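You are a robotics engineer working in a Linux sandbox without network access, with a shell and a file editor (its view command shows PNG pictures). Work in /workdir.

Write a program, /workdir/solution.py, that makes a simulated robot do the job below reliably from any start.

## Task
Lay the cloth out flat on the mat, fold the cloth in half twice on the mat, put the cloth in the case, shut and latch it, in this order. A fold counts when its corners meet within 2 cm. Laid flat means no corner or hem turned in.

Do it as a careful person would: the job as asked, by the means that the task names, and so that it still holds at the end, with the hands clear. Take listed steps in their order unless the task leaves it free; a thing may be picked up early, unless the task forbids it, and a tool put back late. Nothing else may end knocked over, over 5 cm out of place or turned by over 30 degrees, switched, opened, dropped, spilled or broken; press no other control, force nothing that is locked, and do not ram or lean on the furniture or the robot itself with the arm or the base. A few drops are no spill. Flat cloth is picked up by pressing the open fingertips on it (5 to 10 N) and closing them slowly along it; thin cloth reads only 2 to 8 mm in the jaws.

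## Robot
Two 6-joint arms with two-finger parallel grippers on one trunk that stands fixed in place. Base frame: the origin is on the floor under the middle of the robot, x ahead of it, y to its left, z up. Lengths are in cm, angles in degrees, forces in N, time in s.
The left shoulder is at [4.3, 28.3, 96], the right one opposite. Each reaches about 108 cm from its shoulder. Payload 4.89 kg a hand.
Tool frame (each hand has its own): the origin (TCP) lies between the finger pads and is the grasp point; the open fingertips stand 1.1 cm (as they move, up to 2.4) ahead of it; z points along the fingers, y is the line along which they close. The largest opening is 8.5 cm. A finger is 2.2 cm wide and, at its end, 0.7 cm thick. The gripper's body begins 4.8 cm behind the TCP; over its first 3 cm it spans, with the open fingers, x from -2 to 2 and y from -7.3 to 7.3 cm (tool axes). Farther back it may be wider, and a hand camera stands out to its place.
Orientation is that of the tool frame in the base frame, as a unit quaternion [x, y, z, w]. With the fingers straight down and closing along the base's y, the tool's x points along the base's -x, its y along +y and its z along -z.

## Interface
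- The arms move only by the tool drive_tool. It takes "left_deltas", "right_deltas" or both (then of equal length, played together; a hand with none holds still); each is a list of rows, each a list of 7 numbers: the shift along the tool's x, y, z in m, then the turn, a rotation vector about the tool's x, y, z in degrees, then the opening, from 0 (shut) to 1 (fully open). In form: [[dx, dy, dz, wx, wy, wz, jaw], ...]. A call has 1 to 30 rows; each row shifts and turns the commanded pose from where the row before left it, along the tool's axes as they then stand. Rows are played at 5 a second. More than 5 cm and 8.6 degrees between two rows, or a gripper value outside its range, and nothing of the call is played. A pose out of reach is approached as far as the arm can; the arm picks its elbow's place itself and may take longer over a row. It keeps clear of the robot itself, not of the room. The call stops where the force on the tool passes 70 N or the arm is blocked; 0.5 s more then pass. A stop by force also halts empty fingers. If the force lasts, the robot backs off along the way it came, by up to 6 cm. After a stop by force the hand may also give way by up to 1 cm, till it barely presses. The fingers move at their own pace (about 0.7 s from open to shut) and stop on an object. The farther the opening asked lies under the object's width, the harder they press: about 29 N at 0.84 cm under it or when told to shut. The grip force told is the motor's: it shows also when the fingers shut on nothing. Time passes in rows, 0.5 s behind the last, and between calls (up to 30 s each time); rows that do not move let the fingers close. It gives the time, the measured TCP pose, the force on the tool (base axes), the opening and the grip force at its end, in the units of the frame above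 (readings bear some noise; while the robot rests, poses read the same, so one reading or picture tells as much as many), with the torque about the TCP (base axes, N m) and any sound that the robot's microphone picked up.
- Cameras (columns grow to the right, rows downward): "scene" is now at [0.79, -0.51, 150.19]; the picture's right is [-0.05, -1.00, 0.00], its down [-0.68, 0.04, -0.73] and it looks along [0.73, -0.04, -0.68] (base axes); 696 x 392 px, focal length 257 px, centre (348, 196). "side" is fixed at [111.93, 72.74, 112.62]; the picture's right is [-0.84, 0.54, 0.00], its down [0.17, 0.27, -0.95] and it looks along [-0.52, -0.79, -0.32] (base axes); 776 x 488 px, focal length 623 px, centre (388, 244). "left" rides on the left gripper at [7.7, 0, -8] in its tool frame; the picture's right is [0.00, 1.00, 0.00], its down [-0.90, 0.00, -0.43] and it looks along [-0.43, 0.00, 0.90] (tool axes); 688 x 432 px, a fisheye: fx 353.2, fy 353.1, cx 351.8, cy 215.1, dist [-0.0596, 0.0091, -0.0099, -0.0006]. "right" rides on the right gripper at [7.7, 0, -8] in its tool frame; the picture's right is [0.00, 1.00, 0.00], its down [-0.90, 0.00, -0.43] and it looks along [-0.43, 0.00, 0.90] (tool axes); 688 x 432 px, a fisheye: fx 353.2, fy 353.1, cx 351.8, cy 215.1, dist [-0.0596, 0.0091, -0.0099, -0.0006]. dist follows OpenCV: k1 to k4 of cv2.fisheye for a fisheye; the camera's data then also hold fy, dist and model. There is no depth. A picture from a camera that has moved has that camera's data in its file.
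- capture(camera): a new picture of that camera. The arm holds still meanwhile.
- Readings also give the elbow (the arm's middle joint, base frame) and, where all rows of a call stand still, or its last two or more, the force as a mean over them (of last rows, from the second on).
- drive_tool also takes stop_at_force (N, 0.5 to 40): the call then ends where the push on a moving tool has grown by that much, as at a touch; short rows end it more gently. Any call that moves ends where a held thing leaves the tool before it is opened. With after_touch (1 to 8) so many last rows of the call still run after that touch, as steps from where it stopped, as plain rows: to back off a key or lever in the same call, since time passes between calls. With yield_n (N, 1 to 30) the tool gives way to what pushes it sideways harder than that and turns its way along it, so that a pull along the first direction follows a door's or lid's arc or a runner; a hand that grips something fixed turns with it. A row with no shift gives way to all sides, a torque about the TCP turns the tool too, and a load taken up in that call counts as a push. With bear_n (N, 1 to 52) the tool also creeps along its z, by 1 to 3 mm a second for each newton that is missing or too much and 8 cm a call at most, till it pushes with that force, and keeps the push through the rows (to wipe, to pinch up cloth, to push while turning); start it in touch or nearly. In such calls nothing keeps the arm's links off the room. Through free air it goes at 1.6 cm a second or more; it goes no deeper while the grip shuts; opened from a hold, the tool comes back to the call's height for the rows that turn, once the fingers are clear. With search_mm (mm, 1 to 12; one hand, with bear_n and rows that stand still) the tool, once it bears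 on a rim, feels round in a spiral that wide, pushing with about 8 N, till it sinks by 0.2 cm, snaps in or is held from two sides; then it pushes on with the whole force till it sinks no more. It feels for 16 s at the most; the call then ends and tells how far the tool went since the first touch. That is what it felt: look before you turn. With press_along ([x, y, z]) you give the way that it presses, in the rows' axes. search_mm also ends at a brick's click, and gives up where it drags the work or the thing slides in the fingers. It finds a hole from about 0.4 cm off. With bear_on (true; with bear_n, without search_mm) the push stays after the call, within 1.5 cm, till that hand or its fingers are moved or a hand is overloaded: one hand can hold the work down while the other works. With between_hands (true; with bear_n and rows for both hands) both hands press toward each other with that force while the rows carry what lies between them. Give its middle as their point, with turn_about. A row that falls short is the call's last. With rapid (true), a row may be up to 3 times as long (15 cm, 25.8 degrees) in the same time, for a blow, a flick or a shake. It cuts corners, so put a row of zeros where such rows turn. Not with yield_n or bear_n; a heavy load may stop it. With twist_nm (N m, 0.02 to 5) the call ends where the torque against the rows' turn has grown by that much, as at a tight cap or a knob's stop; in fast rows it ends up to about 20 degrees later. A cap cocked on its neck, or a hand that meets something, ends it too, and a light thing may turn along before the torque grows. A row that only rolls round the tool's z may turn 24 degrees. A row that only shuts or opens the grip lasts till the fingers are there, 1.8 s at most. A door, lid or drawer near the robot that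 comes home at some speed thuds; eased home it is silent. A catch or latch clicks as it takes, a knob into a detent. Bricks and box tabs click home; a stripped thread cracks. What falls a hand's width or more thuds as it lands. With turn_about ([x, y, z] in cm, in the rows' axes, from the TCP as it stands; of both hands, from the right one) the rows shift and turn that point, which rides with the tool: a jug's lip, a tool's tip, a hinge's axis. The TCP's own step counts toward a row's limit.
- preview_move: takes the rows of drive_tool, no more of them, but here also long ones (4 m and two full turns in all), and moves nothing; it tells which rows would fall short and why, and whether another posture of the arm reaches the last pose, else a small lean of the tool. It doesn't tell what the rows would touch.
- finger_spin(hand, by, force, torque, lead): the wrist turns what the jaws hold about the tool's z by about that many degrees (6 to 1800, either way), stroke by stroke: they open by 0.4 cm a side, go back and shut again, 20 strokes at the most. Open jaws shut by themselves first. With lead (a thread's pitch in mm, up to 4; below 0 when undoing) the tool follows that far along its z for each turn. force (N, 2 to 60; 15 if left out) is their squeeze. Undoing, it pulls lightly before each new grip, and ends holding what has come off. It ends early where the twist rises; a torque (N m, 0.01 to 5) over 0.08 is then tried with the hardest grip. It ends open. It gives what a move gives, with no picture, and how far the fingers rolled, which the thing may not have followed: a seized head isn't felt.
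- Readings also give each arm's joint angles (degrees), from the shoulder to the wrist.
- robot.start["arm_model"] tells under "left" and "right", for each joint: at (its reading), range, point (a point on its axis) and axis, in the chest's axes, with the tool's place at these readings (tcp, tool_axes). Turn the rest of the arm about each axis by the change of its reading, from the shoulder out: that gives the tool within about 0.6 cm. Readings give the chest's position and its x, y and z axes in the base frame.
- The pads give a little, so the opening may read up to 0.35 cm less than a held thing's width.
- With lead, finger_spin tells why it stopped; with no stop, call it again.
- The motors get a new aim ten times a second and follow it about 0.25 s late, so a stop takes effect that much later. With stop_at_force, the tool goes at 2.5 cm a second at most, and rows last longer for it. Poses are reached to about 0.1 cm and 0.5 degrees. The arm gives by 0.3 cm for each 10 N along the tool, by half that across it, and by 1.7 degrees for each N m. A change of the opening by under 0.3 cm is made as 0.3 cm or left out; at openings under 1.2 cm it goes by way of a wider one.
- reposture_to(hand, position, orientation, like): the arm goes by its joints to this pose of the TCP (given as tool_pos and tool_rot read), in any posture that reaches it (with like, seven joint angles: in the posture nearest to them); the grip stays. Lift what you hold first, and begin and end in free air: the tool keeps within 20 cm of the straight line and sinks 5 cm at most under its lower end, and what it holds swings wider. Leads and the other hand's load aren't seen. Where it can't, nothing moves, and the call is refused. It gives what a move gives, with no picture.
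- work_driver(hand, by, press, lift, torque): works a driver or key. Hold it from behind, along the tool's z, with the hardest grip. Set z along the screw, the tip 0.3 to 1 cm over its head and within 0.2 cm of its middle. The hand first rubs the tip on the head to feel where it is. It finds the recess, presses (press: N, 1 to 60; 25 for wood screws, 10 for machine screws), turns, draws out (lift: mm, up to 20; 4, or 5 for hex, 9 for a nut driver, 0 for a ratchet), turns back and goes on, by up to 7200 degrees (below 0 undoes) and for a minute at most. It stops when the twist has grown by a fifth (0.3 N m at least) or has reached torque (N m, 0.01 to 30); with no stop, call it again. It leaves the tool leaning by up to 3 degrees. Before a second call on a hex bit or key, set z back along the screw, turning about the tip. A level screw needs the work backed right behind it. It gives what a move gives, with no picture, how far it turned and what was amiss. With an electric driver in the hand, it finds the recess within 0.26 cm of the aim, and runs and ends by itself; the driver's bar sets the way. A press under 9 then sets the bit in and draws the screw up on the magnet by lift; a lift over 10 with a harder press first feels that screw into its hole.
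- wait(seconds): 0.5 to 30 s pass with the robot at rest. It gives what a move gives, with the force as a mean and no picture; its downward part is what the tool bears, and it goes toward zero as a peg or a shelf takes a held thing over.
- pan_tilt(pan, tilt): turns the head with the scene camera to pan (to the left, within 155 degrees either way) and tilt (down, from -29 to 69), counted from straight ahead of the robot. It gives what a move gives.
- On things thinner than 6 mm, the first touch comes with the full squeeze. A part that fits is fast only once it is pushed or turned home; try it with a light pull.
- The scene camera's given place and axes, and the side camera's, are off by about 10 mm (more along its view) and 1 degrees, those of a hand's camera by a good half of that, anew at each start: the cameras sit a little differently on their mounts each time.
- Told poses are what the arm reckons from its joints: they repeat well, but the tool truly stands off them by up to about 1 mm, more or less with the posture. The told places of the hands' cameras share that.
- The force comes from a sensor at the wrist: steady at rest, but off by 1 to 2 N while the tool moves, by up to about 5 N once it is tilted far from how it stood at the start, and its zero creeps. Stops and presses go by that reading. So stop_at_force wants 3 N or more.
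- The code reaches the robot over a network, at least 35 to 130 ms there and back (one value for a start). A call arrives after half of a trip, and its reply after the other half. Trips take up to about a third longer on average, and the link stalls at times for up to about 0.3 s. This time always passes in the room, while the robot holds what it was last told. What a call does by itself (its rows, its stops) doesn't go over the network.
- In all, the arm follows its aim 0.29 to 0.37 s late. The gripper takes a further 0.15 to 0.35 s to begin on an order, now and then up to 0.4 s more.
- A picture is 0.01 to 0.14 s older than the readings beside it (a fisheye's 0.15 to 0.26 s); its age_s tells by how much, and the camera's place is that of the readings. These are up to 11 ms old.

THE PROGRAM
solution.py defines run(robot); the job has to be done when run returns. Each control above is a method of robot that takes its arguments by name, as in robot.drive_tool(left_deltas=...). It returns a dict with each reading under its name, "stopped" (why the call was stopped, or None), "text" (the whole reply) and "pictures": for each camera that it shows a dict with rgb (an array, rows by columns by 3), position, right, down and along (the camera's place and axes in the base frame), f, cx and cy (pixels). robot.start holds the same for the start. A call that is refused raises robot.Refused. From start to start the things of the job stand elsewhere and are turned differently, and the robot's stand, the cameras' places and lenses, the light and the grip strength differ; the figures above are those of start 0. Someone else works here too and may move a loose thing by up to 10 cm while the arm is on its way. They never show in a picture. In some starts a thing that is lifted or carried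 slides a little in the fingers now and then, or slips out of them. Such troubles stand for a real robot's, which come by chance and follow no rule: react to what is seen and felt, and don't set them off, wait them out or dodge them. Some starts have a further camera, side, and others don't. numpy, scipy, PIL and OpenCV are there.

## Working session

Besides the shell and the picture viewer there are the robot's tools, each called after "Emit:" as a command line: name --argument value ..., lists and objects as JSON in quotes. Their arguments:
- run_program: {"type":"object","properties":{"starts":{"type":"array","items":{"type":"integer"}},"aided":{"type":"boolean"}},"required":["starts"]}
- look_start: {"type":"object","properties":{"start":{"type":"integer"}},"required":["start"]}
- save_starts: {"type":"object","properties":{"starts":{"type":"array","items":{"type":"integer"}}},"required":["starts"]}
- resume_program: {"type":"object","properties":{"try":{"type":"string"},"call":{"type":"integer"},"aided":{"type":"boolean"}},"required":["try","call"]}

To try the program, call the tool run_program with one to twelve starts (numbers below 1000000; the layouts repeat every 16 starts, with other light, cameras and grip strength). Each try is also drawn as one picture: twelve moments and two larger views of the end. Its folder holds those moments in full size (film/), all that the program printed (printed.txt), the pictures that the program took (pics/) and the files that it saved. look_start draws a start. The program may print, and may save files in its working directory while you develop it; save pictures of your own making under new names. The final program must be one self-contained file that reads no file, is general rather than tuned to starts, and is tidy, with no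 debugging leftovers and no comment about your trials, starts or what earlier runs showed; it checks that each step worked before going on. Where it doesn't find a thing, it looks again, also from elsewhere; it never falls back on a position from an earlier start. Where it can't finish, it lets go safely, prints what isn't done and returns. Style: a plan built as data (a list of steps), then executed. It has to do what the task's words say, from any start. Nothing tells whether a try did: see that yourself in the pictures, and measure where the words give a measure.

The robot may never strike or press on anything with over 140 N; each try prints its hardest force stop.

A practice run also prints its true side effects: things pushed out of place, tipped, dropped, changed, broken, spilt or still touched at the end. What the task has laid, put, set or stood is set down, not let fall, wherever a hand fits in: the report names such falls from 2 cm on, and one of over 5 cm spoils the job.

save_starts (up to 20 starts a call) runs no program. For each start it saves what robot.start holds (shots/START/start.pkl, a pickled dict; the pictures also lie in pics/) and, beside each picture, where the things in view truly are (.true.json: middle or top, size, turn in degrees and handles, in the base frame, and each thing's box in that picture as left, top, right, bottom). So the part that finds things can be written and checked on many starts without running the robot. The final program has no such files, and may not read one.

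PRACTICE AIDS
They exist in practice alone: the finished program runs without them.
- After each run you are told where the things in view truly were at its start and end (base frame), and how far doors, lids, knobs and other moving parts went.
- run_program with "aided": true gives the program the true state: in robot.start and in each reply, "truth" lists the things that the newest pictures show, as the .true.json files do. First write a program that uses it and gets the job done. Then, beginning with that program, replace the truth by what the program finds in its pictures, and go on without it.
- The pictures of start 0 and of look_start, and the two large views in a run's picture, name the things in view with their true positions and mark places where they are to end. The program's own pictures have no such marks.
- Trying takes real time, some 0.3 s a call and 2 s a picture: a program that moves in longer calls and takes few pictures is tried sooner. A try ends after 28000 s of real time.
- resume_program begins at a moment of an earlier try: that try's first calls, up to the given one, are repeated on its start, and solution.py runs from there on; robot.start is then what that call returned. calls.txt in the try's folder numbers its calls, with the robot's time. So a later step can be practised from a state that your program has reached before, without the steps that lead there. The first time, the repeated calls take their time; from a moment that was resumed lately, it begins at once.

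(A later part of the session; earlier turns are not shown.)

View /tmp/m.png

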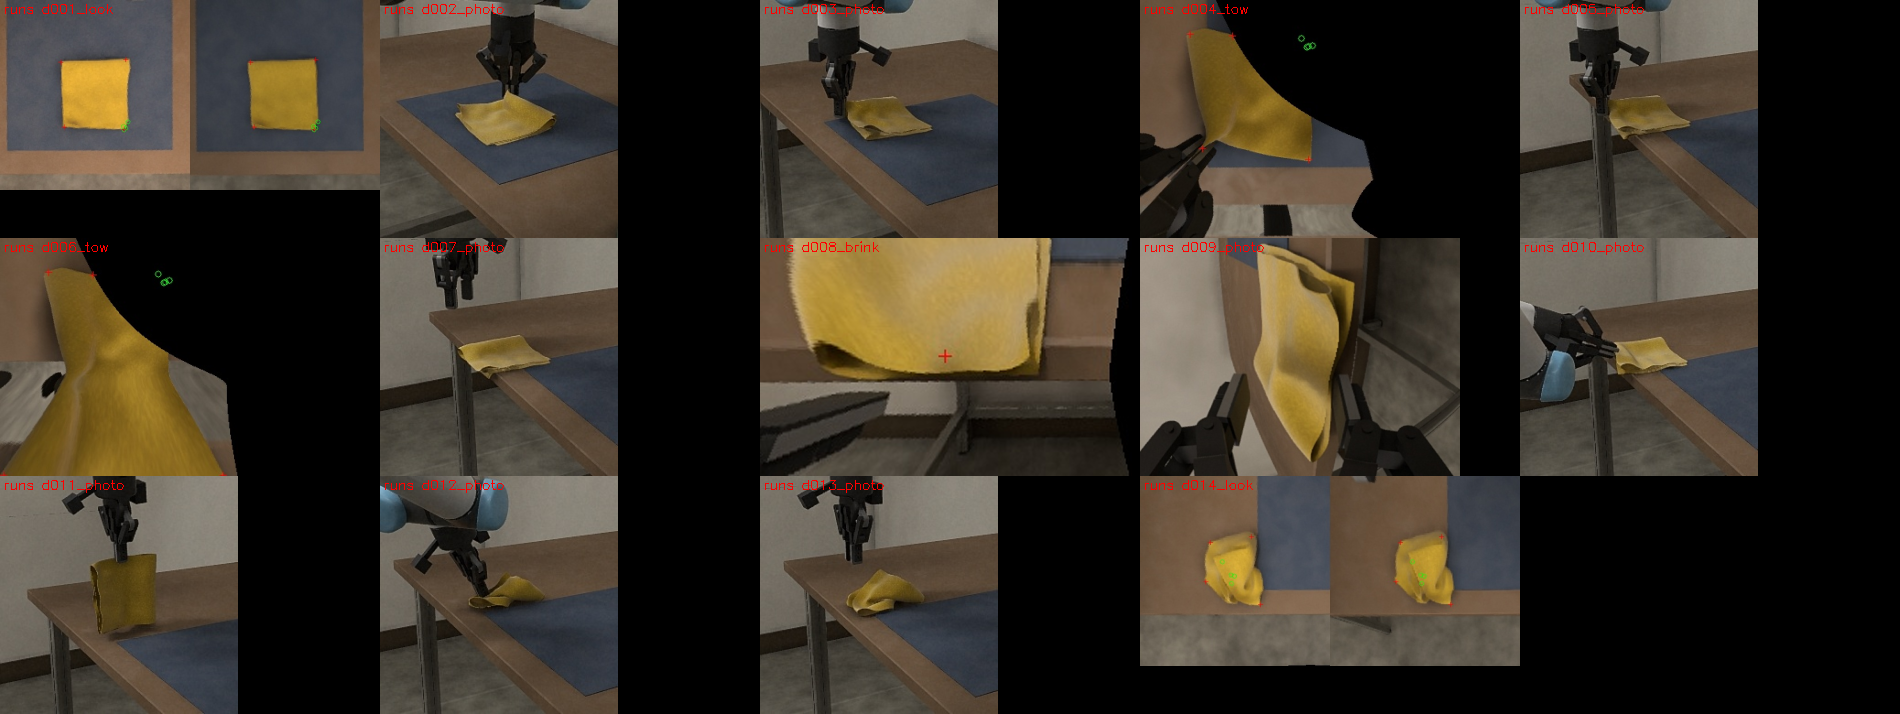

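```bash
cd /workdir/dev; wc -l p*.py dbg.py; cat p1_geometry.py p2_motion.py
```

```text
  192 p1_geometry.py
   99 p2_motion.py
  360 p3_vision.py
  130 p4_survey.py
  169 p5_shape.py
  289 p6_grips.py
  136 p7_spread.py
  201 p8_fold.py
  234 p9_case.py
   82 dbg.py
 1892 total
"""Spread a cloth on the mat, fold it twice, put it in the case, shut and latch the case.

Lengths are in cm and angles in degrees, in the robot's base frame.  A hand's pose is the
vector (x, y, z, yaw, lean_x, lean_y): the place of the shut fingertips, the way from the
hand camera to the fingers (they close across it), and how far the fingers lean from straight down.
"""
from dataclasses import dataclass, replace

import cv2
import numpy as np
from scipy.optimize import least_squares
from scipy.spatial.transform import Rotation

HANDS = ("left", "right")
SIDE = {"left": 1, "right": -1}
OTHER = {"left": "right", "right": "left"}
FULL_OPENING = 8.5
FINGER = 0.7                   # a fingertip's thickness
TIP = 2.5                      # shut fingertips ahead of the TCP
ROW_TIME = 0.2
TABLE_GUESS = 74.0             # only for the first look; the height is then felt


class Trouble(Exception):
    """A step did not come out as it should, and has to be tried again."""


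class Rumpled(Trouble):
    """The cloth has lost its shape, and has to be laid out anew."""


# ---------------------------------------------------------------- geometry

def unit(vector):
    vector = np.asarray(vector, float)
    return vector / max(np.linalg.norm(vector), 1e-9)


def heading(angle):
    return np.array([np.cos(np.radians(angle)), np.sin(np.radians(angle))])


def bearing(vector):
    return float(np.degrees(np.arctan2(vector[1], vector[0])))


def wrap(angle, period=360.0):
    return (angle + period / 2) % period - period / 2


def across(vector):
    """The vector turned a quarter turn to the left."""
    return np.array([-vector[1], vector[0]])


def distance(a, b):
    return float(np.linalg.norm(np.asarray(a) - np.asarray(b)))


def pose(xy, z, yaw=0.0, lean=(0.0, 0.0)):
    return np.array([xy[0], xy[1], z, yaw, lean[0], lean[1]], float)


def shifted(hand_pose, x=0.0, y=0.0, z=0.0):
    return hand_pose + np.array([x, y, z, 0, 0, 0])


def at_height(hand_pose, z):
    return shifted(hand_pose, z=z - hand_pose[2])


def tip_retreat(opening):
    """How far the open fingertips stand behind the shut ones."""
    return 1.4 * (opening / FULL_OPENING) ** 2.3


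def lean_matrix(lean):
    return Rotation.from_rotvec([lean[1], -lean[0], 0], degrees=True).as_matrix()


def tool_frame(hand_pose):
    """TCP and tool axes of a pose."""
    c, s = heading(hand_pose[3])
    axes = lean_matrix(hand_pose[4:]) @ np.array([[-c, -s, 0], [-s, c, 0], [0, 0, -1]])
    return hand_pose[:3] - TIP * axes[:, 2], axes


def pose_of(tcp, axes):
    along = axes[:, 2]
    lean = unit(along[:2]) * np.degrees(np.arccos(np.clip(-along[2], -1, 1)))
    upright = lean_matrix(lean).T @ axes
    tip = tcp + TIP * along
    return pose(tip, tip[2], bearing(-upright[:, 0]), lean)


def edge_pose(tip, inward, along, lean, slant=0.0, opening=0.0, roll=0.0):
    """Jaws round a free edge with the lower fingertip at a point; they lean inward and slant along the edge."""
    c, s = heading(lean)
    down, up, along = np.append(s * inward, -c), np.append(c * inward, s), np.append(along, 0)
    c, s = heading(slant)
    z, x = c * down + s * along, s * down - c * along
    c, s = heading(roll)
    up, x = c * up + s * x, c * x - s * up
    return pose_of(tip + opening / 2 * up + (tip_retreat(opening) - TIP) * z, np.column_stack([x, np.cross(z, x), z]))


def segment_distances(points, a, b):
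    share = np.clip((points - a) @ (b - a) / max((b - a) @ (b - a), 1e-9), 0, 1)
    return np.linalg.norm(points - a - share[:, None] * (b - a), axis=1)


def outside_hull(points, corners):
    """How far each point lies outside the corners' convex hull (negative inside)."""
    hull = corners[cv2.convexHull(corners.astype(np.float32), returnPoints=False)[:, 0]]
    edges = np.roll(hull, -1, axis=0) - hull
    normals = np.column_stack([edges[:, 1], -edges[:, 0]])
    normals /= np.maximum(np.linalg.norm(normals, axis=1, keepdims=True), 1e-9)
    return (points @ normals.T - (hull * normals).sum(axis=1)).max(axis=1)


class Arm:
    """Reach and bulk of one arm, worked out from the robot's own model."""

    def __init__(self, hand, start):
        model = start["arm_model"][hand]
        point, axis = np.array(model["point"]), np.array(model["axis"])
        self.side = SIDE[hand]
        self.base = point[0] + start["chest position"]
        self.upper = np.linalg.norm(np.cross(point[3] - point[1], axis[1]))
        self.fore = np.linalg.norm(np.cross(point[4] - point[3], axis[1]))
        self.offset = abs((point[5] - point[0]) @ axis[1])
        self.wrist = abs((point[6] - point[5]) @ axis[5])
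        self.tool = abs((model["tcp"] - point[5]) @ axis[6])

    def joints(self, hand_pose):
        """The arm's heading, and the crossing points of its last three axes."""
        tcp, axes = tool_frame(hand_pose)
        last = tcp - self.tool * axes[:, 2]
        out = (last - self.base)[:2]
        turn = bearing(out) + self.side * np.degrees(np.arcsin(self.offset / np.linalg.norm(out)))
        lateral = np.append(across(heading(turn)), 0)
        middle = last - self.wrist * unit(np.cross(axes[:, 2], lateral))
        return turn, middle + self.side * self.offset * lateral, middle, last

    def slack(self, hand_pose):
        """How much farther the arm could stretch."""
        return self.upper + self.fore - distance(self.joints(hand_pose)[1], self.base)

    def can_roll(self, hand_pose):
        return abs(hand_pose[3] - self.joints(hand_pose)[0]) < 160 and abs(hand_pose[3]) < 176

    def can_follow(self, route):
        return all(self.slack(step) > 2.0 and self.can_roll(step) for step in route)

    def within_reach(self, hand_pose, way=None):
        """The pose, leant just enough to be reached: outward, or along the given way."""
        outward = unit(hand_pose[:2] - self.base[:2])
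        way = outward if way is None else way * np.sign(way @ outward or 1)
        leant = hand_pose.copy()
        for _ in range(55):
            if self.slack(leant) > 2.0:
                break
            leant[4:] += way
        return leant

    def drawn_in(self, hand_pose):
        """The pose, moved toward the shoulder just enough to be reached as it is."""
        step = unit(self.base[:2] - hand_pose[:2])
        while self.slack(hand_pose) <= 2.0:
            hand_pose = shifted(hand_pose, *step)
        return hand_pose

    def clearance(self, hand_pose, points):
        """Least gap between the points and the arm, from the elbow to the gripper's body."""
        _, first, middle, last = self.joints(hand_pose)
        tcp, axes = tool_frame(hand_pose)
        span = min(distance(first, self.base), self.upper + self.fore - 0.01)
        line = unit(first - self.base)
        part = (span ** 2 + self.upper ** 2 - self.fore ** 2) / (2 * span)
        upward = unit(np.array([0, 0, 1]) - line[2] * line)
        elbow = self.base + part * line + np.sqrt(self.upper ** 2 - part ** 2) * upward
        capsules = [
            (elbow, first, 4.5),
            (first + 2.5 * unit(first - middle), middle, 4.3),
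            (middle + 2.5 * unit(middle - last), last, 4.3),
            (last - 2.5 * axes[:, 2], tcp - 12 * axes[:, 2], 4.3),
            (tcp + axes @ (0, -4, -7.5), tcp + axes @ (0, 4, -7.5), 2.8),
            (tcp + axes @ (4, 0, -12), tcp + axes @ (8.5, 0, -9.5), 2.8),
        ]
        return min(segment_distances(points, a, b).min() - radius for a, b, radius in capsules)


# ---------------------------------------------------------------- motion

class Hands:
    """Both hands: their latest readings and their moves."""

    def __init__(self, robot):
        self.robot = robot
        self.reading = robot.start
        self.arm = {hand: Arm(hand, robot.start) for hand in HANDS}
        self.opening = {hand: min(self.width(hand), FULL_OPENING) for hand in HANDS}
        self.empty = dict.fromkeys(HANDS, 0.0)     # what the jaws read when shut on nothing

    def frame(self, hand):
        return (np.array(self.reading[hand + "_tool_pos"], float),
                Rotation.from_quat(self.reading[hand + "_tool_rot"]).as_matrix())

    def pose(self, hand):
        return pose_of(*self.frame(hand))

    def width(self, hand):
        return self.reading[hand + "_width"]

    def force(self, hand):
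        return np.array(self.reading.get(hand + "_mean force", self.reading[hand + "_ft_force"]))

    def thickness(self, hand):
        return self.width(hand) - self.empty[hand]

    def holds(self, hand):
        return self.opening[hand] == 0 and self.thickness(hand) > 0.055

    def heard(self, sound):
        return any(line.startswith("heard") and sound in line for line in self.reading["text"].splitlines())

    def wait(self, seconds=0.5):
        self.reading = self.robot.wait(seconds=seconds)

    def play(self, tracks, openings=None, **options):
        """Drive the hands through equally long lists of poses; tell why that stopped, if it did."""
        rows = {}
        for hand, track in tracks.items():
            widths = np.broadcast_to((openings or self.opening).get(hand, self.opening[hand]), len(track))
            tcp, axes = self.frame(hand)
            rows[hand] = []
            for step, width in zip(track, widths):
                new_tcp, new_axes = tool_frame(step)
                turn = Rotation.from_matrix(axes.T @ new_axes).as_rotvec(degrees=True)
                row = [*(axes.T @ (new_tcp - tcp) / 100), *turn, width / FULL_OPENING]
                rows[hand].append([float(value) for value in row])
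                tcp, axes = new_tcp, new_axes
            self.opening[hand] = float(widths[-1])
        for first in range(0, len(track), 30):
            deltas = {hand + "_deltas": part[first:first + 30] for hand, part in rows.items()}
            self.reading = self.robot.drive_tool(**deltas, **options)
            DBG.drive(self, options)  #DBG
            if self.reading["stopped"]:
                return self.reading["stopped"]
        return None

    def trace(self, routes, speed=18.0, openings=None, **options):
        """Move smoothly from where the hands are through their routes (as many poses each)."""
        knots = {hand: np.array([self.pose(hand), *route]) for hand, route in routes.items()}
        legs = 1e-3
        for route in knots.values():
            steps = np.diff(route, axis=0)
            turn = np.abs(steps[:, 3]) + np.linalg.norm(steps[:, 4:], axis=1)
            legs = np.maximum(legs, np.maximum(np.linalg.norm(steps[:, :3], axis=1) / speed, turn / 36))
        times = np.concatenate([[0], np.cumsum(legs)])
        count = int(np.ceil(times[-1] / ROW_TIME))
        pace = np.array([0.35, 0.7] + [1] * (count - 2) + [0.7, 0.35] if count > 2 else [1] * count)
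        moments = np.cumsum(pace) / pace.sum() * times[-1]
        tracks = {hand: np.column_stack([np.interp(moments, times, column) for column in route.T])
                  for hand, route in knots.items()}
        return self.play(tracks, openings, **options)

    def go(self, routes, speed=18.0, openings=None):
        """Move through free air, leaning where the reach needs it, and make sure of arriving."""
        routes = {hand: [self.arm[hand].within_reach(step) for step in np.atleast_2d(route)]
                  for hand, route in routes.items()}
        for _ in range(2):
            stopped = self.trace(routes, speed, openings)
            if stopped and "left the tool" in stopped and all(self.opening[hand] for hand in routes):
                continue
            routes = {hand: route[-1:] for hand, route in routes.items()}
            short = max(distance(self.pose(hand)[:3], route[0][:3]) for hand, route in routes.items())
            if stopped or not 0.8 < short < 4:
                break
        if stopped or short > 1.5:
            raise Trouble(f"a hand did not get through ({stopped or 'fell short'})")

    def set_opening(self, openings):
        self.play({hand: [self.pose(hand)] for hand in openings}, openings)

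    def touch(self, targets, force=4.0):
        """Creep toward the targets until something is felt; tell whether it was."""
        routes = {hand: [target] for hand, target in targets.items()}
        return self.trace(routes, speed=2.5, stop_at_force=force) is not None
```

```bash
cd /workdir/dev; cat p6_grips.py p8_fold.py; cat e58.py
```

```text
# ---------------------------------------------------------------- taking hold of the cloth

LAYER = 0.08                   # the cloth's thickness under a fingertip
PINCH_WIDTH = 4.3              # the jaws' opening at the start of a pinch
FIRM_HOLD = 0.14               # the least that the jaws read on a pinch that will hold
HEM_INSET = 2.2                # from a corner to the middle of the finger that takes its hem
OVERHANG = 2.55                # how far a hem is drawn over the table's edge
BRINK_GAP = 0.5                # how far the fingertips stay off that edge
UNHELD = 0.65                  # how much of the overhang stays outside the jaws


class Grip:
    """How the fingers close on the lying cloth; they meet at a point, closing along a way.

    A pinch presses both fingertips on the cloth and takes its top layer alone.  A scoop sets
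    one fingertip on the table outside an edge and slides it to the other, which waits on the
    cloth; the hand leans so that both touch, and all layers are bent up into the jaws.
    """

    def __init__(self, job, hand, point, way, width, layers=0, facing=None):
        self.point, self.way, self.width, self.layers, self.z = point, way, width, layers, job.mat.z
        arm = job.hands.arm[hand]
        facing = -60 * SIDE[hand] if facing is None else facing
        options = []
        for self.yaw in wrap(bearing(way) + np.array([90, -90])):
            self.lean = np.zeros(2)
            leans = [arm.within_reach(self.stance(opening), heading(self.yaw)) - self.stance(opening)
                     for opening in (width, 0)]
            self.lean = max(leans, key=np.linalg.norm)[4:]
            if np.linalg.norm(self.lean) < 35 and arm.can_roll(self.stance(0)):
                options.append((abs(self.yaw - facing), self.yaw, self.lean))
        _, self.yaw, self.lean = min(options, key=lambda option: option[0], default=(None, None, None))

    def stance(self, opening):
        """The hand's pose while the jaws are so far open."""
        retreat = tip_retreat(opening)
        if not self.layers:
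            return pose(self.point, self.z - retreat, self.yaw, self.lean)
        tilt = min(self.layers * LAYER / (opening + FINGER), np.radians(max(4, 2 * self.layers)))
        return pose(self.point - (opening / 2 - retreat * tilt) * self.way,
                    self.z - retreat + (opening / 2 + FINGER) * tilt, self.yaw,
                    self.lean + np.degrees(tilt) * self.way)


def look_closely(job, grips, size=20):
    """Bring the hands over their grips; give the silhouette that each one sees there."""
    above = {hand: shifted(grip.stance(grip.width), z=10) for hand, grip in grips.items()}
    openings = dict.fromkeys(grips, 7.0)
    if all(distance(job.hands.pose(hand)[:2], above[hand][:2]) < 6 for hand in grips):
        job.hands.go(above, openings=openings)
    else:
        job.travel(above, openings)
    views = dict(zip(grips, job.eyes.look(*grips)))
    return {hand: Shape(job, [views[hand]], Grid(grips[hand].point, size, 0.1)) for hand in grips}


def close_grips(job, grips):
    """Press the fingertips down and close them slowly; tell whether all hands hold the cloth."""
    hands = job.hands
    first = {hand: grip.stance(grip.width) for hand, grip in grips.items()}
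    hands.go({hand: [shifted(step, z=3.5), shifted(step, z=0.7)] for hand, step in first.items()},
             openings={hand: grip.width for hand, grip in grips.items()})
    scooping = any(grip.layers for grip in grips.values())
    press = {"bear_n": 20 if scooping else 10, "bear_on": True}
    hands.play({hand: [hands.pose(hand)] * 8 for hand in grips}, **press)
    DBG.log("  landed", [(np.round(hands.pose(k)[2] - first[k][2], 2), hands.reading[k + "_ft_torque"]) for k in grips])  #DBG
    shares = np.maximum(np.linspace(0.9, -0.3, 13), 0)
    tracks = {}
    for hand, grip in grips.items():
        sunk = hands.pose(hand)[2] - first[hand][2]
        sway = (0 if scooping else 0.06) * heading(grip.yaw)    # a row that stood still would wait for the jaws
        tracks[hand] = [shifted(grip.stance(share * grip.width), *(row % 2 * sway), z=sunk)
                        for row, share in enumerate(shares)]
    hands.play(tracks, {hand: shares * grip.width for hand, grip in grips.items()}, **press)
    hands.trace({hand: [shifted(hands.pose(hand), z=1.5)] for hand in grips}, 6)
    DBG.log("GRIP", [(k, g.layers, g.width, np.round(g.point, 1), hands.width(k), hands.holds(k)) for k, g in grips.items()])  #DBG
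    return all(hands.thickness(hand) > 0.1 for hand in grips)


def put_back(job, grips):
    """Undo grips: open the fingers the way they closed, and lift them off."""
    shares = np.linspace(0, 1, 7)
    for hand, grip in grips.items():
        job.hands.go({hand: shifted(grip.stance(0), z=0.4)}, 8)
        press = {} if grip.layers else {"bear_n": 8}
        job.hands.play({hand: [shifted(grip.stance(share * grip.width), z=0.3) for share in shares]},
                       {hand: shares * grip.width}, **press)
        job.hands.go({hand: shifted(job.hands.pose(hand), z=5)})


def pinch_at(job, hand, tip, inward, turn=0):
    """A pinch at a tip, across it or (turned by 45 degrees) along one of its sides; None if out of reach."""
    point = tip + 3.3 * heading(bearing(inward) - 0.42 * turn)
    grips = (Grip(job, hand, point, heading(bearing(inward) + 90 + turn + twist), PINCH_WIDTH)
             for twist in (0, 25, -25, 50, -50))
    return next((grip for grip in grips if grip.yaw is not None), None)


def take_tip(job, hand, shape, tip, thickest=0.3):
    """Pinch up a jutting tip; try another way after a miss, a slight hold or one that is too thick."""
    hands = job.hands
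    inward = shape.inward(tip)
    for turn, limit in zip((45, 0, -45, 45), (thickest, thickest, np.inf, np.inf)):
        grip = pinch_at(job, hand, tip, inward, turn)
        if grip:
            close = look_closely(job, {hand: grip})[hand]
            DBG.top("close", close.grid, job.mat.z, close.views, [tip] + close.tips(), [])  #DBG
            seen = close.tip_near(tip, 3.0)
            tip = close.edge_near(tip, inward) if seen is None else seen
            grip = pinch_at(job, hand, tip, inward, turn)
        if not grip:
            raise Trouble(f"the cloth is out of the {hand} hand's reach")
        DBG.log("TURN", turn)  #DBG
        close_grips(job, {hand: grip})
        if FIRM_HOLD < hands.thickness(hand) < limit:
            return
        put_back(job, {hand: grip})
    raise Trouble("the fingers did not get hold of the cloth")


def slide_cloth(job, starts, goals):
    """Press both hands' shut fingers on the cloth, slide it over the table and lift them off."""
    hands, mat = job.hands, job.mat

    def stances(points, height):
        line = points["left"] - points["right"]
        return {hand: hem_pose(job, hand, point, height, 0, np.linalg.norm(line) + 4, -across(unit(line)))
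                for hand, point in points.items()}

    job.travel(stances(starts, 4), dict.fromkeys(HANDS, 0))
    hands.go(stances(starts, 0.4), 10)
    hands.play({hand: [hands.pose(hand)] * 9 for hand in HANDS}, bear_n=7, bear_on=True)
    hands.trace({hand: [at_height(step, hands.pose(hand)[2])] for hand, step in stances(goals, 0).items()},
                6, bear_n=7, bear_on=True)
    hands.go({hand: shifted(hands.pose(hand), z=5) for hand in HANDS})


def hem_pose(job, hand, point, height, lean, span, inward=None, opening=0.0):
    """One of two hands on a hem; the closer they are, the more they slant apart."""
    inward = heading(job.mat.yaw) if inward is None else inward
    return edge_pose(np.append(point, job.mat.z + height), inward, -SIDE[hand] * across(inward), lean,
                     np.interp(span, (9, 21), (16, 0)), opening)


def at_brink(job, places, *stations):
    """Routes of the hands before the table's edge, each at its y, through stations (gap, height, opening)."""
    span = np.ptp(list(places.values())) or np.inf
    return {hand: [hem_pose(job, hand, job.mat.place(job.brink - gap, y), height, 65, span, opening=opening)
                   for gap, height, opening in stations] for hand, y in places.items()}


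def view_overhang(job, places, inset):
    """Look at a hem that droops over the table's edge; give the y and the overhang so far in from each end."""
    mat, ahead = job.mat, heading(job.mat.yaw)
    job.hands.go({hand: [at_height(job.hands.pose(hand), mat.z + 6), *route]
                  for hand, route in at_brink(job, places, (7, 2, 5)).items()}, 14, dict.fromkeys(places, 5.0))
    seen, overhangs = {}, {}
    for hand, view in zip(places, job.eyes.look(*places)):
        point, outward = mat.place(job.brink, places[hand]), SIDE[hand] * across(ahead)
        close = Shape(job, [view], DrapedGrid(job, point, (16, 12 + 2 * inset), 0.1), mat.z - 0.1)
        DBG.top("brink", close.grid, mat.z - 0.1, [view], [point])  #DBG
        hem = close.edge_near(point - 2 * ahead, ahead)
        end = close.edge_near(hem + 1.3 * ahead + inset * outward, -outward)
        x, seen[hand] = mat.local(close.edge_near(end - inset * outward - 1.3 * ahead, ahead))
        overhangs[hand] = job.brink - x
    DBG.cloth("at brink"); DBG.log("places", *[np.round(list(d.values()), 2) for d in (places, seen, overhangs)], "brink", mat.place(job.brink, 0))  #DBG
    return seen, overhangs


def grip_overhang(job, places, least=0.1):
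    """Brush the drooping hem up with the lower fingers and take it by its faces; tell whether that worked."""
    hands = job.hands
    hands.go(at_brink(job, places, (4, -4.6, 5), (0.35, -4.6, 5)), 12)
    hands.go(at_brink(job, places, (0.35, -2.4, 5), (1.1, -0.8, 5), (BRINK_GAP, -0.2, 5)), 4)
    DBG.photo(job, list(places)[-1]); DBG.cloth("brushed")  #DBG
    openings = 5.0 * np.maximum(np.linspace(1, -0.3, 7), 0)
    hands.play(at_brink(job, places, *[(BRINK_GAP, 0.1, opening) for opening in openings[:-1]]),
               dict.fromkeys(places, openings[1:]))
    DBG.log("FACE", [round(hands.thickness(h), 2) for h in places], [hands.pose(h)[:3] for h in places]); DBG.cloth("face")  #DBG
    if all(least < hands.thickness(hand) < 0.55 for hand in places):
        hands.go(at_brink(job, places, (0, 2.5, 0)), 8)
        return True
    hands.go(at_brink(job, places, (BRINK_GAP, -0.6, 5), (2, -2.5, 5), (6, -2.5, 5)), 6, dict.fromkeys(places, 5.0))
    return False


def take_hem(job, shape, ends, inset=HEM_INSET):
    """Slide the cloth till a hem droops over the table's edge, and take it by its faces, which leaves no crease."""
    mat, along = job.mat, unit(ends[0] - ends[1])
    inward = -across(along)
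    starts = {hand: shape.edge_near(end - SIDE[hand] * inset * along, inward) + (OVERHANG + 1.1) * inward
              for hand, end in zip(HANDS, ends)}
    places = {hand: middle_line(job) + SIDE[hand] * (distance(*starts.values()) + 0.3) / 2 for hand in HANDS}
    slide_cloth(job, starts, {hand: mat.place(job.brink + 0.9, y) for hand, y in places.items()})
    for attempt in range(5):
        places, overhangs = view_overhang(job, places, inset)
        lacks = {hand: 0.75 * (OVERHANG - overhang) for hand, overhang in overhangs.items()}
        if max(map(abs, lacks.values())) < 0.36 + 0.1 * attempt:
            if grip_overhang(job, places):
                return
            inset += 0.6
        else:
            slide_cloth(job, *({hand: mat.place(job.brink + 1.2 + max(way * lacks[hand], 0), y)
                                for hand, y in places.items()} for way in (1, -1)))
    raise Trouble("the fingers did not get hold of the hem")


def carry(job, routes, speed=15.0):
    """Move the cloth, and make sure that it is still held."""
    try:
        job.hands.go(routes, speed)
    except Trouble as trouble:
        raise Rumpled(trouble) from trouble
    if not all(map(job.hands.holds, routes)):
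        raise Rumpled("the cloth slipped out of the fingers")


def let_go(job, *hands):
    job.hands.set_opening(dict.fromkeys(hands, 3.0))
    job.hands.go({hand: shifted(job.hands.pose(hand), z=7) for hand in hands}, 10)


def slip_off(job, way, *hands):
    """Open the leaning hands a little and draw them off the laid edge, along a way."""
    job.hands.set_opening(dict.fromkeys(hands, 1.6))
    now = {hand: job.hands.pose(hand) for hand in hands}
    job.hands.go({hand: [shifted(step, *(4 * way), z=0.5), shifted(step, *(5 * way), z=5)]
                  for hand, step in now.items()}, 7)


def iron(job, edges, length):
    """Pin the cloth behind each edge with one fingertip, and stroke the edge flat with the other."""
    hands = job.hands
    starts = {}
    for hand, (edge, inward) in edges.items():
        yaw = wrap(bearing(inward) + 90 + 30 * SIDE[hand], 180) - 30 * SIDE[hand]
        starts[hand] = hands.arm[hand].within_reach(pose(edge + length * inward, job.mat.z, yaw), heading(yaw))
    job.travel({hand: shifted(start, z=4) for hand, start in starts.items()}, dict.fromkeys(edges, 0))
    hands.go({hand: shifted(start, z=0.7) for hand, start in starts.items()}, 10)
    hands.play({hand: [hands.pose(hand)] * 6 for hand in edges}, bear_n=7)
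    openings = np.minimum(np.arange(1, 9) / 7, 1) * (length - 0.3)
    hands.play({hand: [shifted(hands.pose(hand), *(-opening / 2 * inward), z=-tip_retreat(opening))
                       for opening in openings] for hand, (_, inward) in edges.items()},
               dict.fromkeys(edges, openings), bear_n=7)
    hands.go({hand: shifted(hands.pose(hand), z=5) for hand in edges})


def abreast(job, stations, span):
    """Routes for both hands side by side, through stations (x, y, height, lean) over the mat."""
    return {hand: [job.hands.arm[hand].within_reach(
        hem_pose(job, hand, job.mat.place(x, y + SIDE[hand] * span / 2), height, lean, span), heading(job.mat.yaw))
        for x, y, height, lean in stations] for hand in HANDS}


def hang_abreast(job, station, span):
    """Lift the cloth by both hands and swing them side by side to a station."""
    now = {hand: job.hands.pose(hand) for hand in HANDS}
    goal = {hand: route[0] for hand, route in abreast(job, [station], span).items()}
    line = (now["left"] - now["right"])[:2]
    routes = {hand: [] for hand in HANDS}
    for share in np.linspace(0, 1, 6)[1:]:
        steps = {hand: now[hand] + share * (goal[hand] - now[hand]) for hand in HANDS}
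        middle = (steps["left"] + steps["right"])[:2] / 2
        half = heading(bearing(line) + share * wrap(job.mat.yaw + 90 - bearing(line))) / 2
        half *= (1 - share) * np.linalg.norm(line) + share * span
        for hand, step in steps.items():
            z = now[hand][2] + min(2 * share, 1) * (goal[hand][2] - now[hand][2])
            routes[hand].append(pose(middle + SIDE[hand] * half, z, step[3], step[4:]))
    carry(job, routes, 14)


def pull_taut(job, longest):
    """Move the hands apart till the cloth between them is taut; give their span."""
    hands = job.hands
    pull = np.append(across(heading(job.mat.yaw)), np.zeros(4)) * (longest - hand_span(job)) / 2
    hands.touch({hand: hands.pose(hand) + SIDE[hand] * pull for hand in HANDS}, 3.0)
    DBG.log("STRETCHED", round(hand_span(job), 1), hands.width("left"), hands.width("right")); DBG.photo(job)  #DBG
    return hand_span(job) - 0.4


def middle_line(job):
    """The y in the mat's axes about which both hands reach well."""
    return float(np.clip(-job.mat.centre[1], -4, 12))


def hand_span(job):
    return distance(job.hands.pose("left")[:2], job.hands.pose("right")[:2])


# ---------------------------------------------------------------- folding and stowing

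CREASE_INSET = 2.0             # from the cloth's side to the finger that pinches its middle line
PINCH_HELD = 1.85              # how much of each half a pinch takes into the jaws
END_INSET = 1.9                # from the strip's side to the finger that takes its end
SCOOP_DEPTHS = (5.0, 5.6, 4.6, 5.3)      # how much of its hems is bent up into the jaws, try by try
SCOOP_GAP = 0.7                # how far off the hems the outer fingertip lands
STOW_SHARE = 0.42              # where along its hems the folded cloth is taken, from its corners on


def fold_over(job, held, width):
    """Hang the cloth by the edge that is held, trail half of it onto the mat, and lay that edge on the free one."""
    mat, span, hem = job.mat, hand_span(job), near_line(job)
    far = hem + job.side - 1.5
    hang_abreast(job, (hem + 3, 0, job.side + 1, 0), span)
    carry(job, abreast(job, [(hem - 4, 0, job.side + 0.5, -15)], span), 10)
    DBG.photo(job); DBG.cloth("hanging"); DBG.log("hand z", job.hands.pose("left")[2])  #DBG
    carry(job, abreast(job, [(hem - 3, 0, job.side - 1.5, -20), (hem + 9, 0, job.side - 6, -20), (far - 5, 0, 8, 0),
                             (far, 0, 5, 0)], span), 10)
    carry(job, abreast(job, [(hem + 19, 0, 8.5, 0), (hem + 13, 0, 9.5, 8)], span), 9)

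    views = job.eyes.look(*HANDS)
    lower = Shape(job, views, Grid(mat.place(hem, 0), (14, 44), 0.1))
    ends = lower.quad()[[0, 3]]
    DBG.cloth("half laid"); DBG.log("ends", ends.ravel(), [job.hands.pose(h)[:3] for h in HANDS]); DBG.top("hemboth", lower.grid, mat.z + 0.2, views, ends)  #DBG
    if abs(distance(*ends) - width) > 2.2:
        raise Rumpled("the free edge does not lie straight")
    along, middle = unit(ends[0] - ends[1]), ends.mean(axis=0)
    inward = -across(along)
    dragged = job.side - 1.2 - (far - mat.local(ends)[:, 0])     #DBG
    carry(job, {hand: [hem_pose(job, hand, middle + SIDE[hand] * span / 2 * along + (held[hand] + back) * inward,
                                height, lean, span, inward)
                       for back, height, lean in ((5, 6.5, 38), (1.1, 3.5, 48), (-0.1, 1.5, 50))] for hand in HANDS}, 7)
    DBG.cloth("over"); DBG.log("hands", [job.hands.pose(h)[:3] for h in HANDS])  #DBG
    slip_off(job, -inward, *HANDS)
    DBG.photo(job); DBG.cloth("laid"); DBG.log("held", np.round(list(held.values()), 2), dragged)  #DBG
    job.shape = look_at_cloth(job, middle + job.side / 4 * inward)


def halves(job, view_shape, point, ahead, length):
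    """How far the cloth reaches from a point toward the near and the far hem, each about so far away."""
    return np.array([way @ (view_shape.edge_near(point + length * way, -way) - point) for way in (-ahead, ahead)])


def pinch_middle(job, shape):
    """Pinch the flat cloth at both ends of its middle line, so that both halves are equally long."""
    corners = shape.corners()
    ends = {"left": corners[:2].mean(axis=0), "right": corners[2:].mean(axis=0)}
    along = unit(ends["left"] - ends["right"])
    ahead = -across(along)

    def grips_at(points):
        return {hand: Grip(job, hand, point, ahead, PINCH_WIDTH, facing=-90) for hand, point in points.items()}

    points = {hand: end - SIDE[hand] * CREASE_INSET * along for hand, end in ends.items()}
    for hand, close in look_closely(job, grips_at(points), 36).items():
        outward = SIDE[hand] * along
        point = close.edge_near(ends[hand], -outward) - CREASE_INSET * outward
        near, far = halves(job, close, point, ahead, job.side / 2)
        DBG.log("  halves", hand, round(near, 2), round(far, 2), point - points[hand]); DBG.top("middle", close.grid, job.mat.z, close.views, [point])  #DBG
        points[hand] = point + (far - near) / 2 * ahead
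    grips = grips_at(points)
    held = close_grips(job, grips)
    DBG.cloth("pinched")  #DBG
    for hand, view in zip(HANDS, job.eyes.look(*HANDS)):
        point = job.hands.pose(hand)[:2]
        close = Shape(job, [view], Grid(point, 36, 0.1))
        DBG.top("pinched", close.grid, job.mat.z, close.views, [point])  #DBG
        try: DBG.log("  halves after", hand, point, [halves(job, close, point + k * along, ahead, job.side / 2 - 2.3) for k in (0, 1.5)])  #DBG
        except Trouble as t: DBG.log(t)  #DBG
    if not held:
        put_back(job, grips)
        raise Trouble("the fingers did not get hold of the cloth")


def by_crease(job, *stations):
    """Routes for both hands on the crease, through stations (x, y, height, turn) over the mat."""
    span = hand_span(job)
    routes = {hand: [] for hand in HANDS}
    for x, y, height, turn in stations:
        line = heading(job.mat.yaw + 90 + turn)
        steps = {hand: pose(job.mat.place(x, y) + SIDE[hand] * span / 2 * line, job.mat.z + height, job.mat.yaw - 90 + turn)
                 for hand in HANDS}
        leans = [job.hands.arm[hand].within_reach(step, line) - step for hand, step in steps.items()]
        for hand in HANDS:
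            routes[hand].append(steps[hand] + sum(leans))    # leaning alike keeps the wrists apart
    return routes


def fold_first(job):
    """Lift the cloth by its middle line, so that it hangs in half, and trail it onto the mat."""
    shape = current_shape(job)
    if not lies_flat(job, shape):
        raise Rumpled("the cloth no longer lies flat")
    pinch_middle(job, shape)
    (x, y), hem, drop = job.mat.local(shape.middle), near_line(job), job.side / 2 - PINCH_HELD
    line = middle_line(job) / 3
    carry(job, by_crease(job, (x, y, drop + 2, 0)), 8)
    DBG.cloth("lifted"); DBG.photo(job)  #DBG
    carry(job, by_crease(job, (hem - 5, line, drop + 1.5, 0)), 10)
    DBG.cloth("before comb"); DBG.photo(job)  #DBG
    carry(job, by_crease(job, (hem - 4.5, line, drop - 0.1, 0), (hem + 2, line, drop - 1.3, 0), (hem + 8, line, drop - 5, 0),
                         (hem + 13, line, 3, 0), (hem + 16, line, 0.8, 0)), 7)
    job.hands.wait(1.5)
    DBG.cloth("fold 1"); DBG.photo(job)  #DBG


def turn_strip(job):
    """Lift the strip by its crease, turn it end on, and draw that end over the table's edge."""
    hands, drop = job.hands, job.side / 2 - PINCH_HELD
    x, y = job.mat.local((hands.pose("left") + hands.pose("right"))[:2] / 2)
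    inner, outer = job.brink + 0.7 + job.side / 2, job.brink - OVERHANG + job.side / 2
    line = middle_line(job) + job.side / 4 - PINCH_HELD
    lifted, hanging = np.array([x - 2, y, drop + 2, 0]), np.array([inner, line - drop - 8, drop + 1.5, 90])
    carry(job, by_crease(job, (x, y, 5, 0), lifted), 8)
    DBG.cloth("lifted"); DBG.photo(job)  #DBG
    carry(job, by_crease(job, *np.linspace(lifted, hanging, 7)[1:]), 10)
    DBG.cloth("turned"); DBG.photo(job)  #DBG
    carry(job, by_crease(job, (inner, line - drop - 3, drop - 1.3, 90), (inner, line - 7, 3, 90), (inner, line - 4, 0.8, 90)), 7)
    DBG.cloth("down"); DBG.photo(job)  #DBG
    carry(job, by_crease(job, (outer, line, 0.8, 90)), 5)
    DBG.cloth("drawn")  #DBG
    hands.go(by_crease(job, (outer, line + 1.2, 1.0, 90)), 3, dict.fromkeys(HANDS, 3.0))
    hands.go(by_crease(job, (outer, line + 4, 1.6, 90), (outer, line + 4.5, 8, 90)), 6)
    DBG.cloth("released"); DBG.photo(job)  #DBG
    job.rise(*HANDS)


def fold_second(job):
    """Fold the strip's near end onto the far one."""
    turn_strip(job)
    places = {hand: middle_line(job) + SIDE[hand] * (job.side / 4 - END_INSET) for hand in HANDS}
    job.rest("right")
    job.travel({hand: at_height(route[0], job.mat.z + 12) for hand, route in at_brink(job, places, (7, 2, 5)).items()})
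    places, overhangs = view_overhang(job, places, END_INSET)
    grip_overhang(job, places)
    fold_over(job, {hand: overhang - UNHELD for hand, overhang in overhangs.items()}, job.side / 2)
    if not lies_folded(job, job.shape, 2):
        raise Rumpled("the second fold is not true")


def scoop_stack(job, shape):
    """Scoop up the folded cloth by the side where its four hems lie, and let it hang; give the grip."""
    far, near = shape.corners()[2:]
    edge, inward = near + STOW_SHARE * (far - near), across(unit(far - near))

    def scoop(depth):
        return Grip(job, "right", edge + depth * inward, inward, depth + SCOOP_GAP, layers=4, facing=0)

    for depth in SCOOP_DEPTHS:
        edge = look_closely(job, {"right": scoop(depth)})["right"].edge_near(edge, inward)
        DBG.cloth("before scoop")  #DBG
        grip = scoop(depth)
        close_grips(job, {"right": grip})
        DBG.cloth("scooped"); DBG.photo(job, "right")  #DBG
        if 0.25 < job.hands.thickness("right") < 0.65:
            break
        put_back(job, {"right": grip})
    else:
        raise Trouble("the fingers did not get hold of all layers")
    drop = job.side / 2 - depth
    carry(job, {"right": [pose(grip.point + ahead * inward, job.mat.z + height, grip.yaw)
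                          for ahead, height in ((1, 4), (4, drop - 1), (5, drop + 3))]}, 8)
    DBG.cloth("hanging"); DBG.photo(job)  #DBG
    return grip


def stow_cloth(job):
    """Trail the folded cloth over a side wall into the case, and wipe the held edge flat."""
    hands = job.hands
    shape = current_shape(job)
    if not lies_folded(job, shape, 2):
        raise Rumpled("the cloth no longer lies folded")
    job.rest("left")
    find_case(job)
    grip = scoop_stack(job, shape)
    case = job.case
    yaw = wrap(case.yaw - 180)
    tail = heading(bearing(grip.way) + yaw - grip.yaw)
    depth = grip.width - SCOOP_GAP
    drop = job.side / 2 - depth
    end = case.centre + (depth - job.side / 4 + 0.6) * tail + (0.5 - STOW_SHARE) * job.side / 2 * across(tail)

    def inside(back, height, lean=0.0):
        return pose(end + back * tail, case.z + 0.4 + height, yaw, lean * tail)

    entry = inside(drop + 4, drop + 3, 5)
    carry(job, {"right": [at_height(hands.pose("right"), job.safe_z - 6), at_height(entry, job.safe_z - 6)]}, 15)
    check_case_in_place(job)
    carry(job, {"right": [entry, inside(6, 8.5, 15)]}, 7)
    DBG.photo(job); DBG.cloth("over the wall")  #DBG
    carry(job, {"right": [inside(2, 5, 18), inside(0, 1.2, 15)]}, 7)
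    DBG.photo(job); DBG.cloth("set down")  #DBG
    hands.go({"right": inside(-1.0, 1.4, 12)}, 3, {"right": 2.0})
    hands.go({"right": [inside(-4.2, 1.8, 3), inside(-4.2, 9)]}, 6)
    DBG.photo(job)  #DBG
    job.travel({"right": job.view_pose(case.centre, 30, yaw)}, {"right": FULL_OPENING})
    shape = Shape(job, job.eyes.look("right"), Grid(case.centre, 30, 0.15), case.z + 1.0)
    DBG.cloth("stowed"); DBG.top("stowed", shape.grid, case.z + 1, shape.views, [], [case.box_corners()[[0, 2, 6, 4]]]); DBG.log("in case", shape.area, side_lengths(shape.corners()), outside_hull(shape.contour, case.box_corners()[:, :2]).max())  #DBG
    if shape.area < 0.15 * job.side ** 2 or outside_hull(shape.contour, case.box_corners()[:, :2]).max() > 0.5:
        raise Rumpled("the cloth does not lie in the case")
def run(robot):
    job=DBG.load(DBG.wrap(robot), '/workdir/runs/083_start53/state_6_222.pkl')
    hands=job.hands; mat=job.mat; z=mat.z; H='right'
    def tell(tag):
        DBG.photo(job); DBG.cloth(tag); DBG.log(hands.pose(H),hands.width(H))
    shape=look_at_cloth(job, job.mat.place(-6,0))
    job.rest('left')
    depth,width=1.5,6.2
    c=shape.corners(); inward=unit(c[3]-c[1])
    grip=Grip(job,H,c[1]+depth*inward,across(inward),width,facing=45)
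    job.hands.go({H:shifted(grip.stance(grip.width),z=8)})
    close_grips(job,{H:grip}); tell('pinched')
    L=10.0; p=grip.point.copy(); route=[]; th0=grip.yaw; th1=mat.yaw+135
    for th in np.linspace(th0,th1,9)[1:]:
        d=(th1-th0)/8
        p=p+heading(th-d/2+50)*np.radians(d)*L/np.sin(np.radians(50))
        route.append(pose(p,z+.6,th))
    carry(job,{H:route},6); tell('turned')
    def look():
        v=job.eyes.look(H); s=Shape(job,v,DrapedGrid(job,hands.pose(H)[:2]+(3,-6),30,.1)); DBG.top('tow',s.grid,z,v,s.quad()); DBG.log(mat.local(s.quad()),job.brink)
    look()
    rest=mat.local(p)[0]-(job.brink-2.6+1.0)
    p=p+heading(th1)*rest*1.414
    carry(job,{H:[pose(p,z+.6,th1)]},6); tell('at brink'); look()
    hands.play({H:[pose(p,z+.6,th1)]*4},{H:[1.5,3,4.5,6]})
    hands.go({H:shifted(hands.pose(H),z=9)}); tell('released')
    places={H:mat.local(p)[1]-5.5}
    hands.go({H:at_height(at_brink(job,places,(7,2,5))[H][0],z+10)})
    places,over=view_overhang(job,places,6.5)
    grip_overhang(job,places); tell('gripped')
    y=places[H]; b=job.brink
    P=lambda x,h,l=0: pose(mat.place(x,y),z+h,mat.yaw,(l,0))
    carry(job,{H:[P(b+2,6,40),P(b+7,11,15),P(b+9,14,0)]},8); tell('hanging')
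    carry(job,{H:[P(b+20,13,5),P(b+16,10,15),P(b+10,4,22),P(b+8,1.2,22)]},8); tell('down')
    hands.go({H:P(b+7,1.4,20)},3,{H:2.0})
    hands.go({H:[P(b+4,1.8,10),P(b+4,9)]},6); tell('released')
    look_at_cloth(job,mat.place(b+14,y),[H])
```

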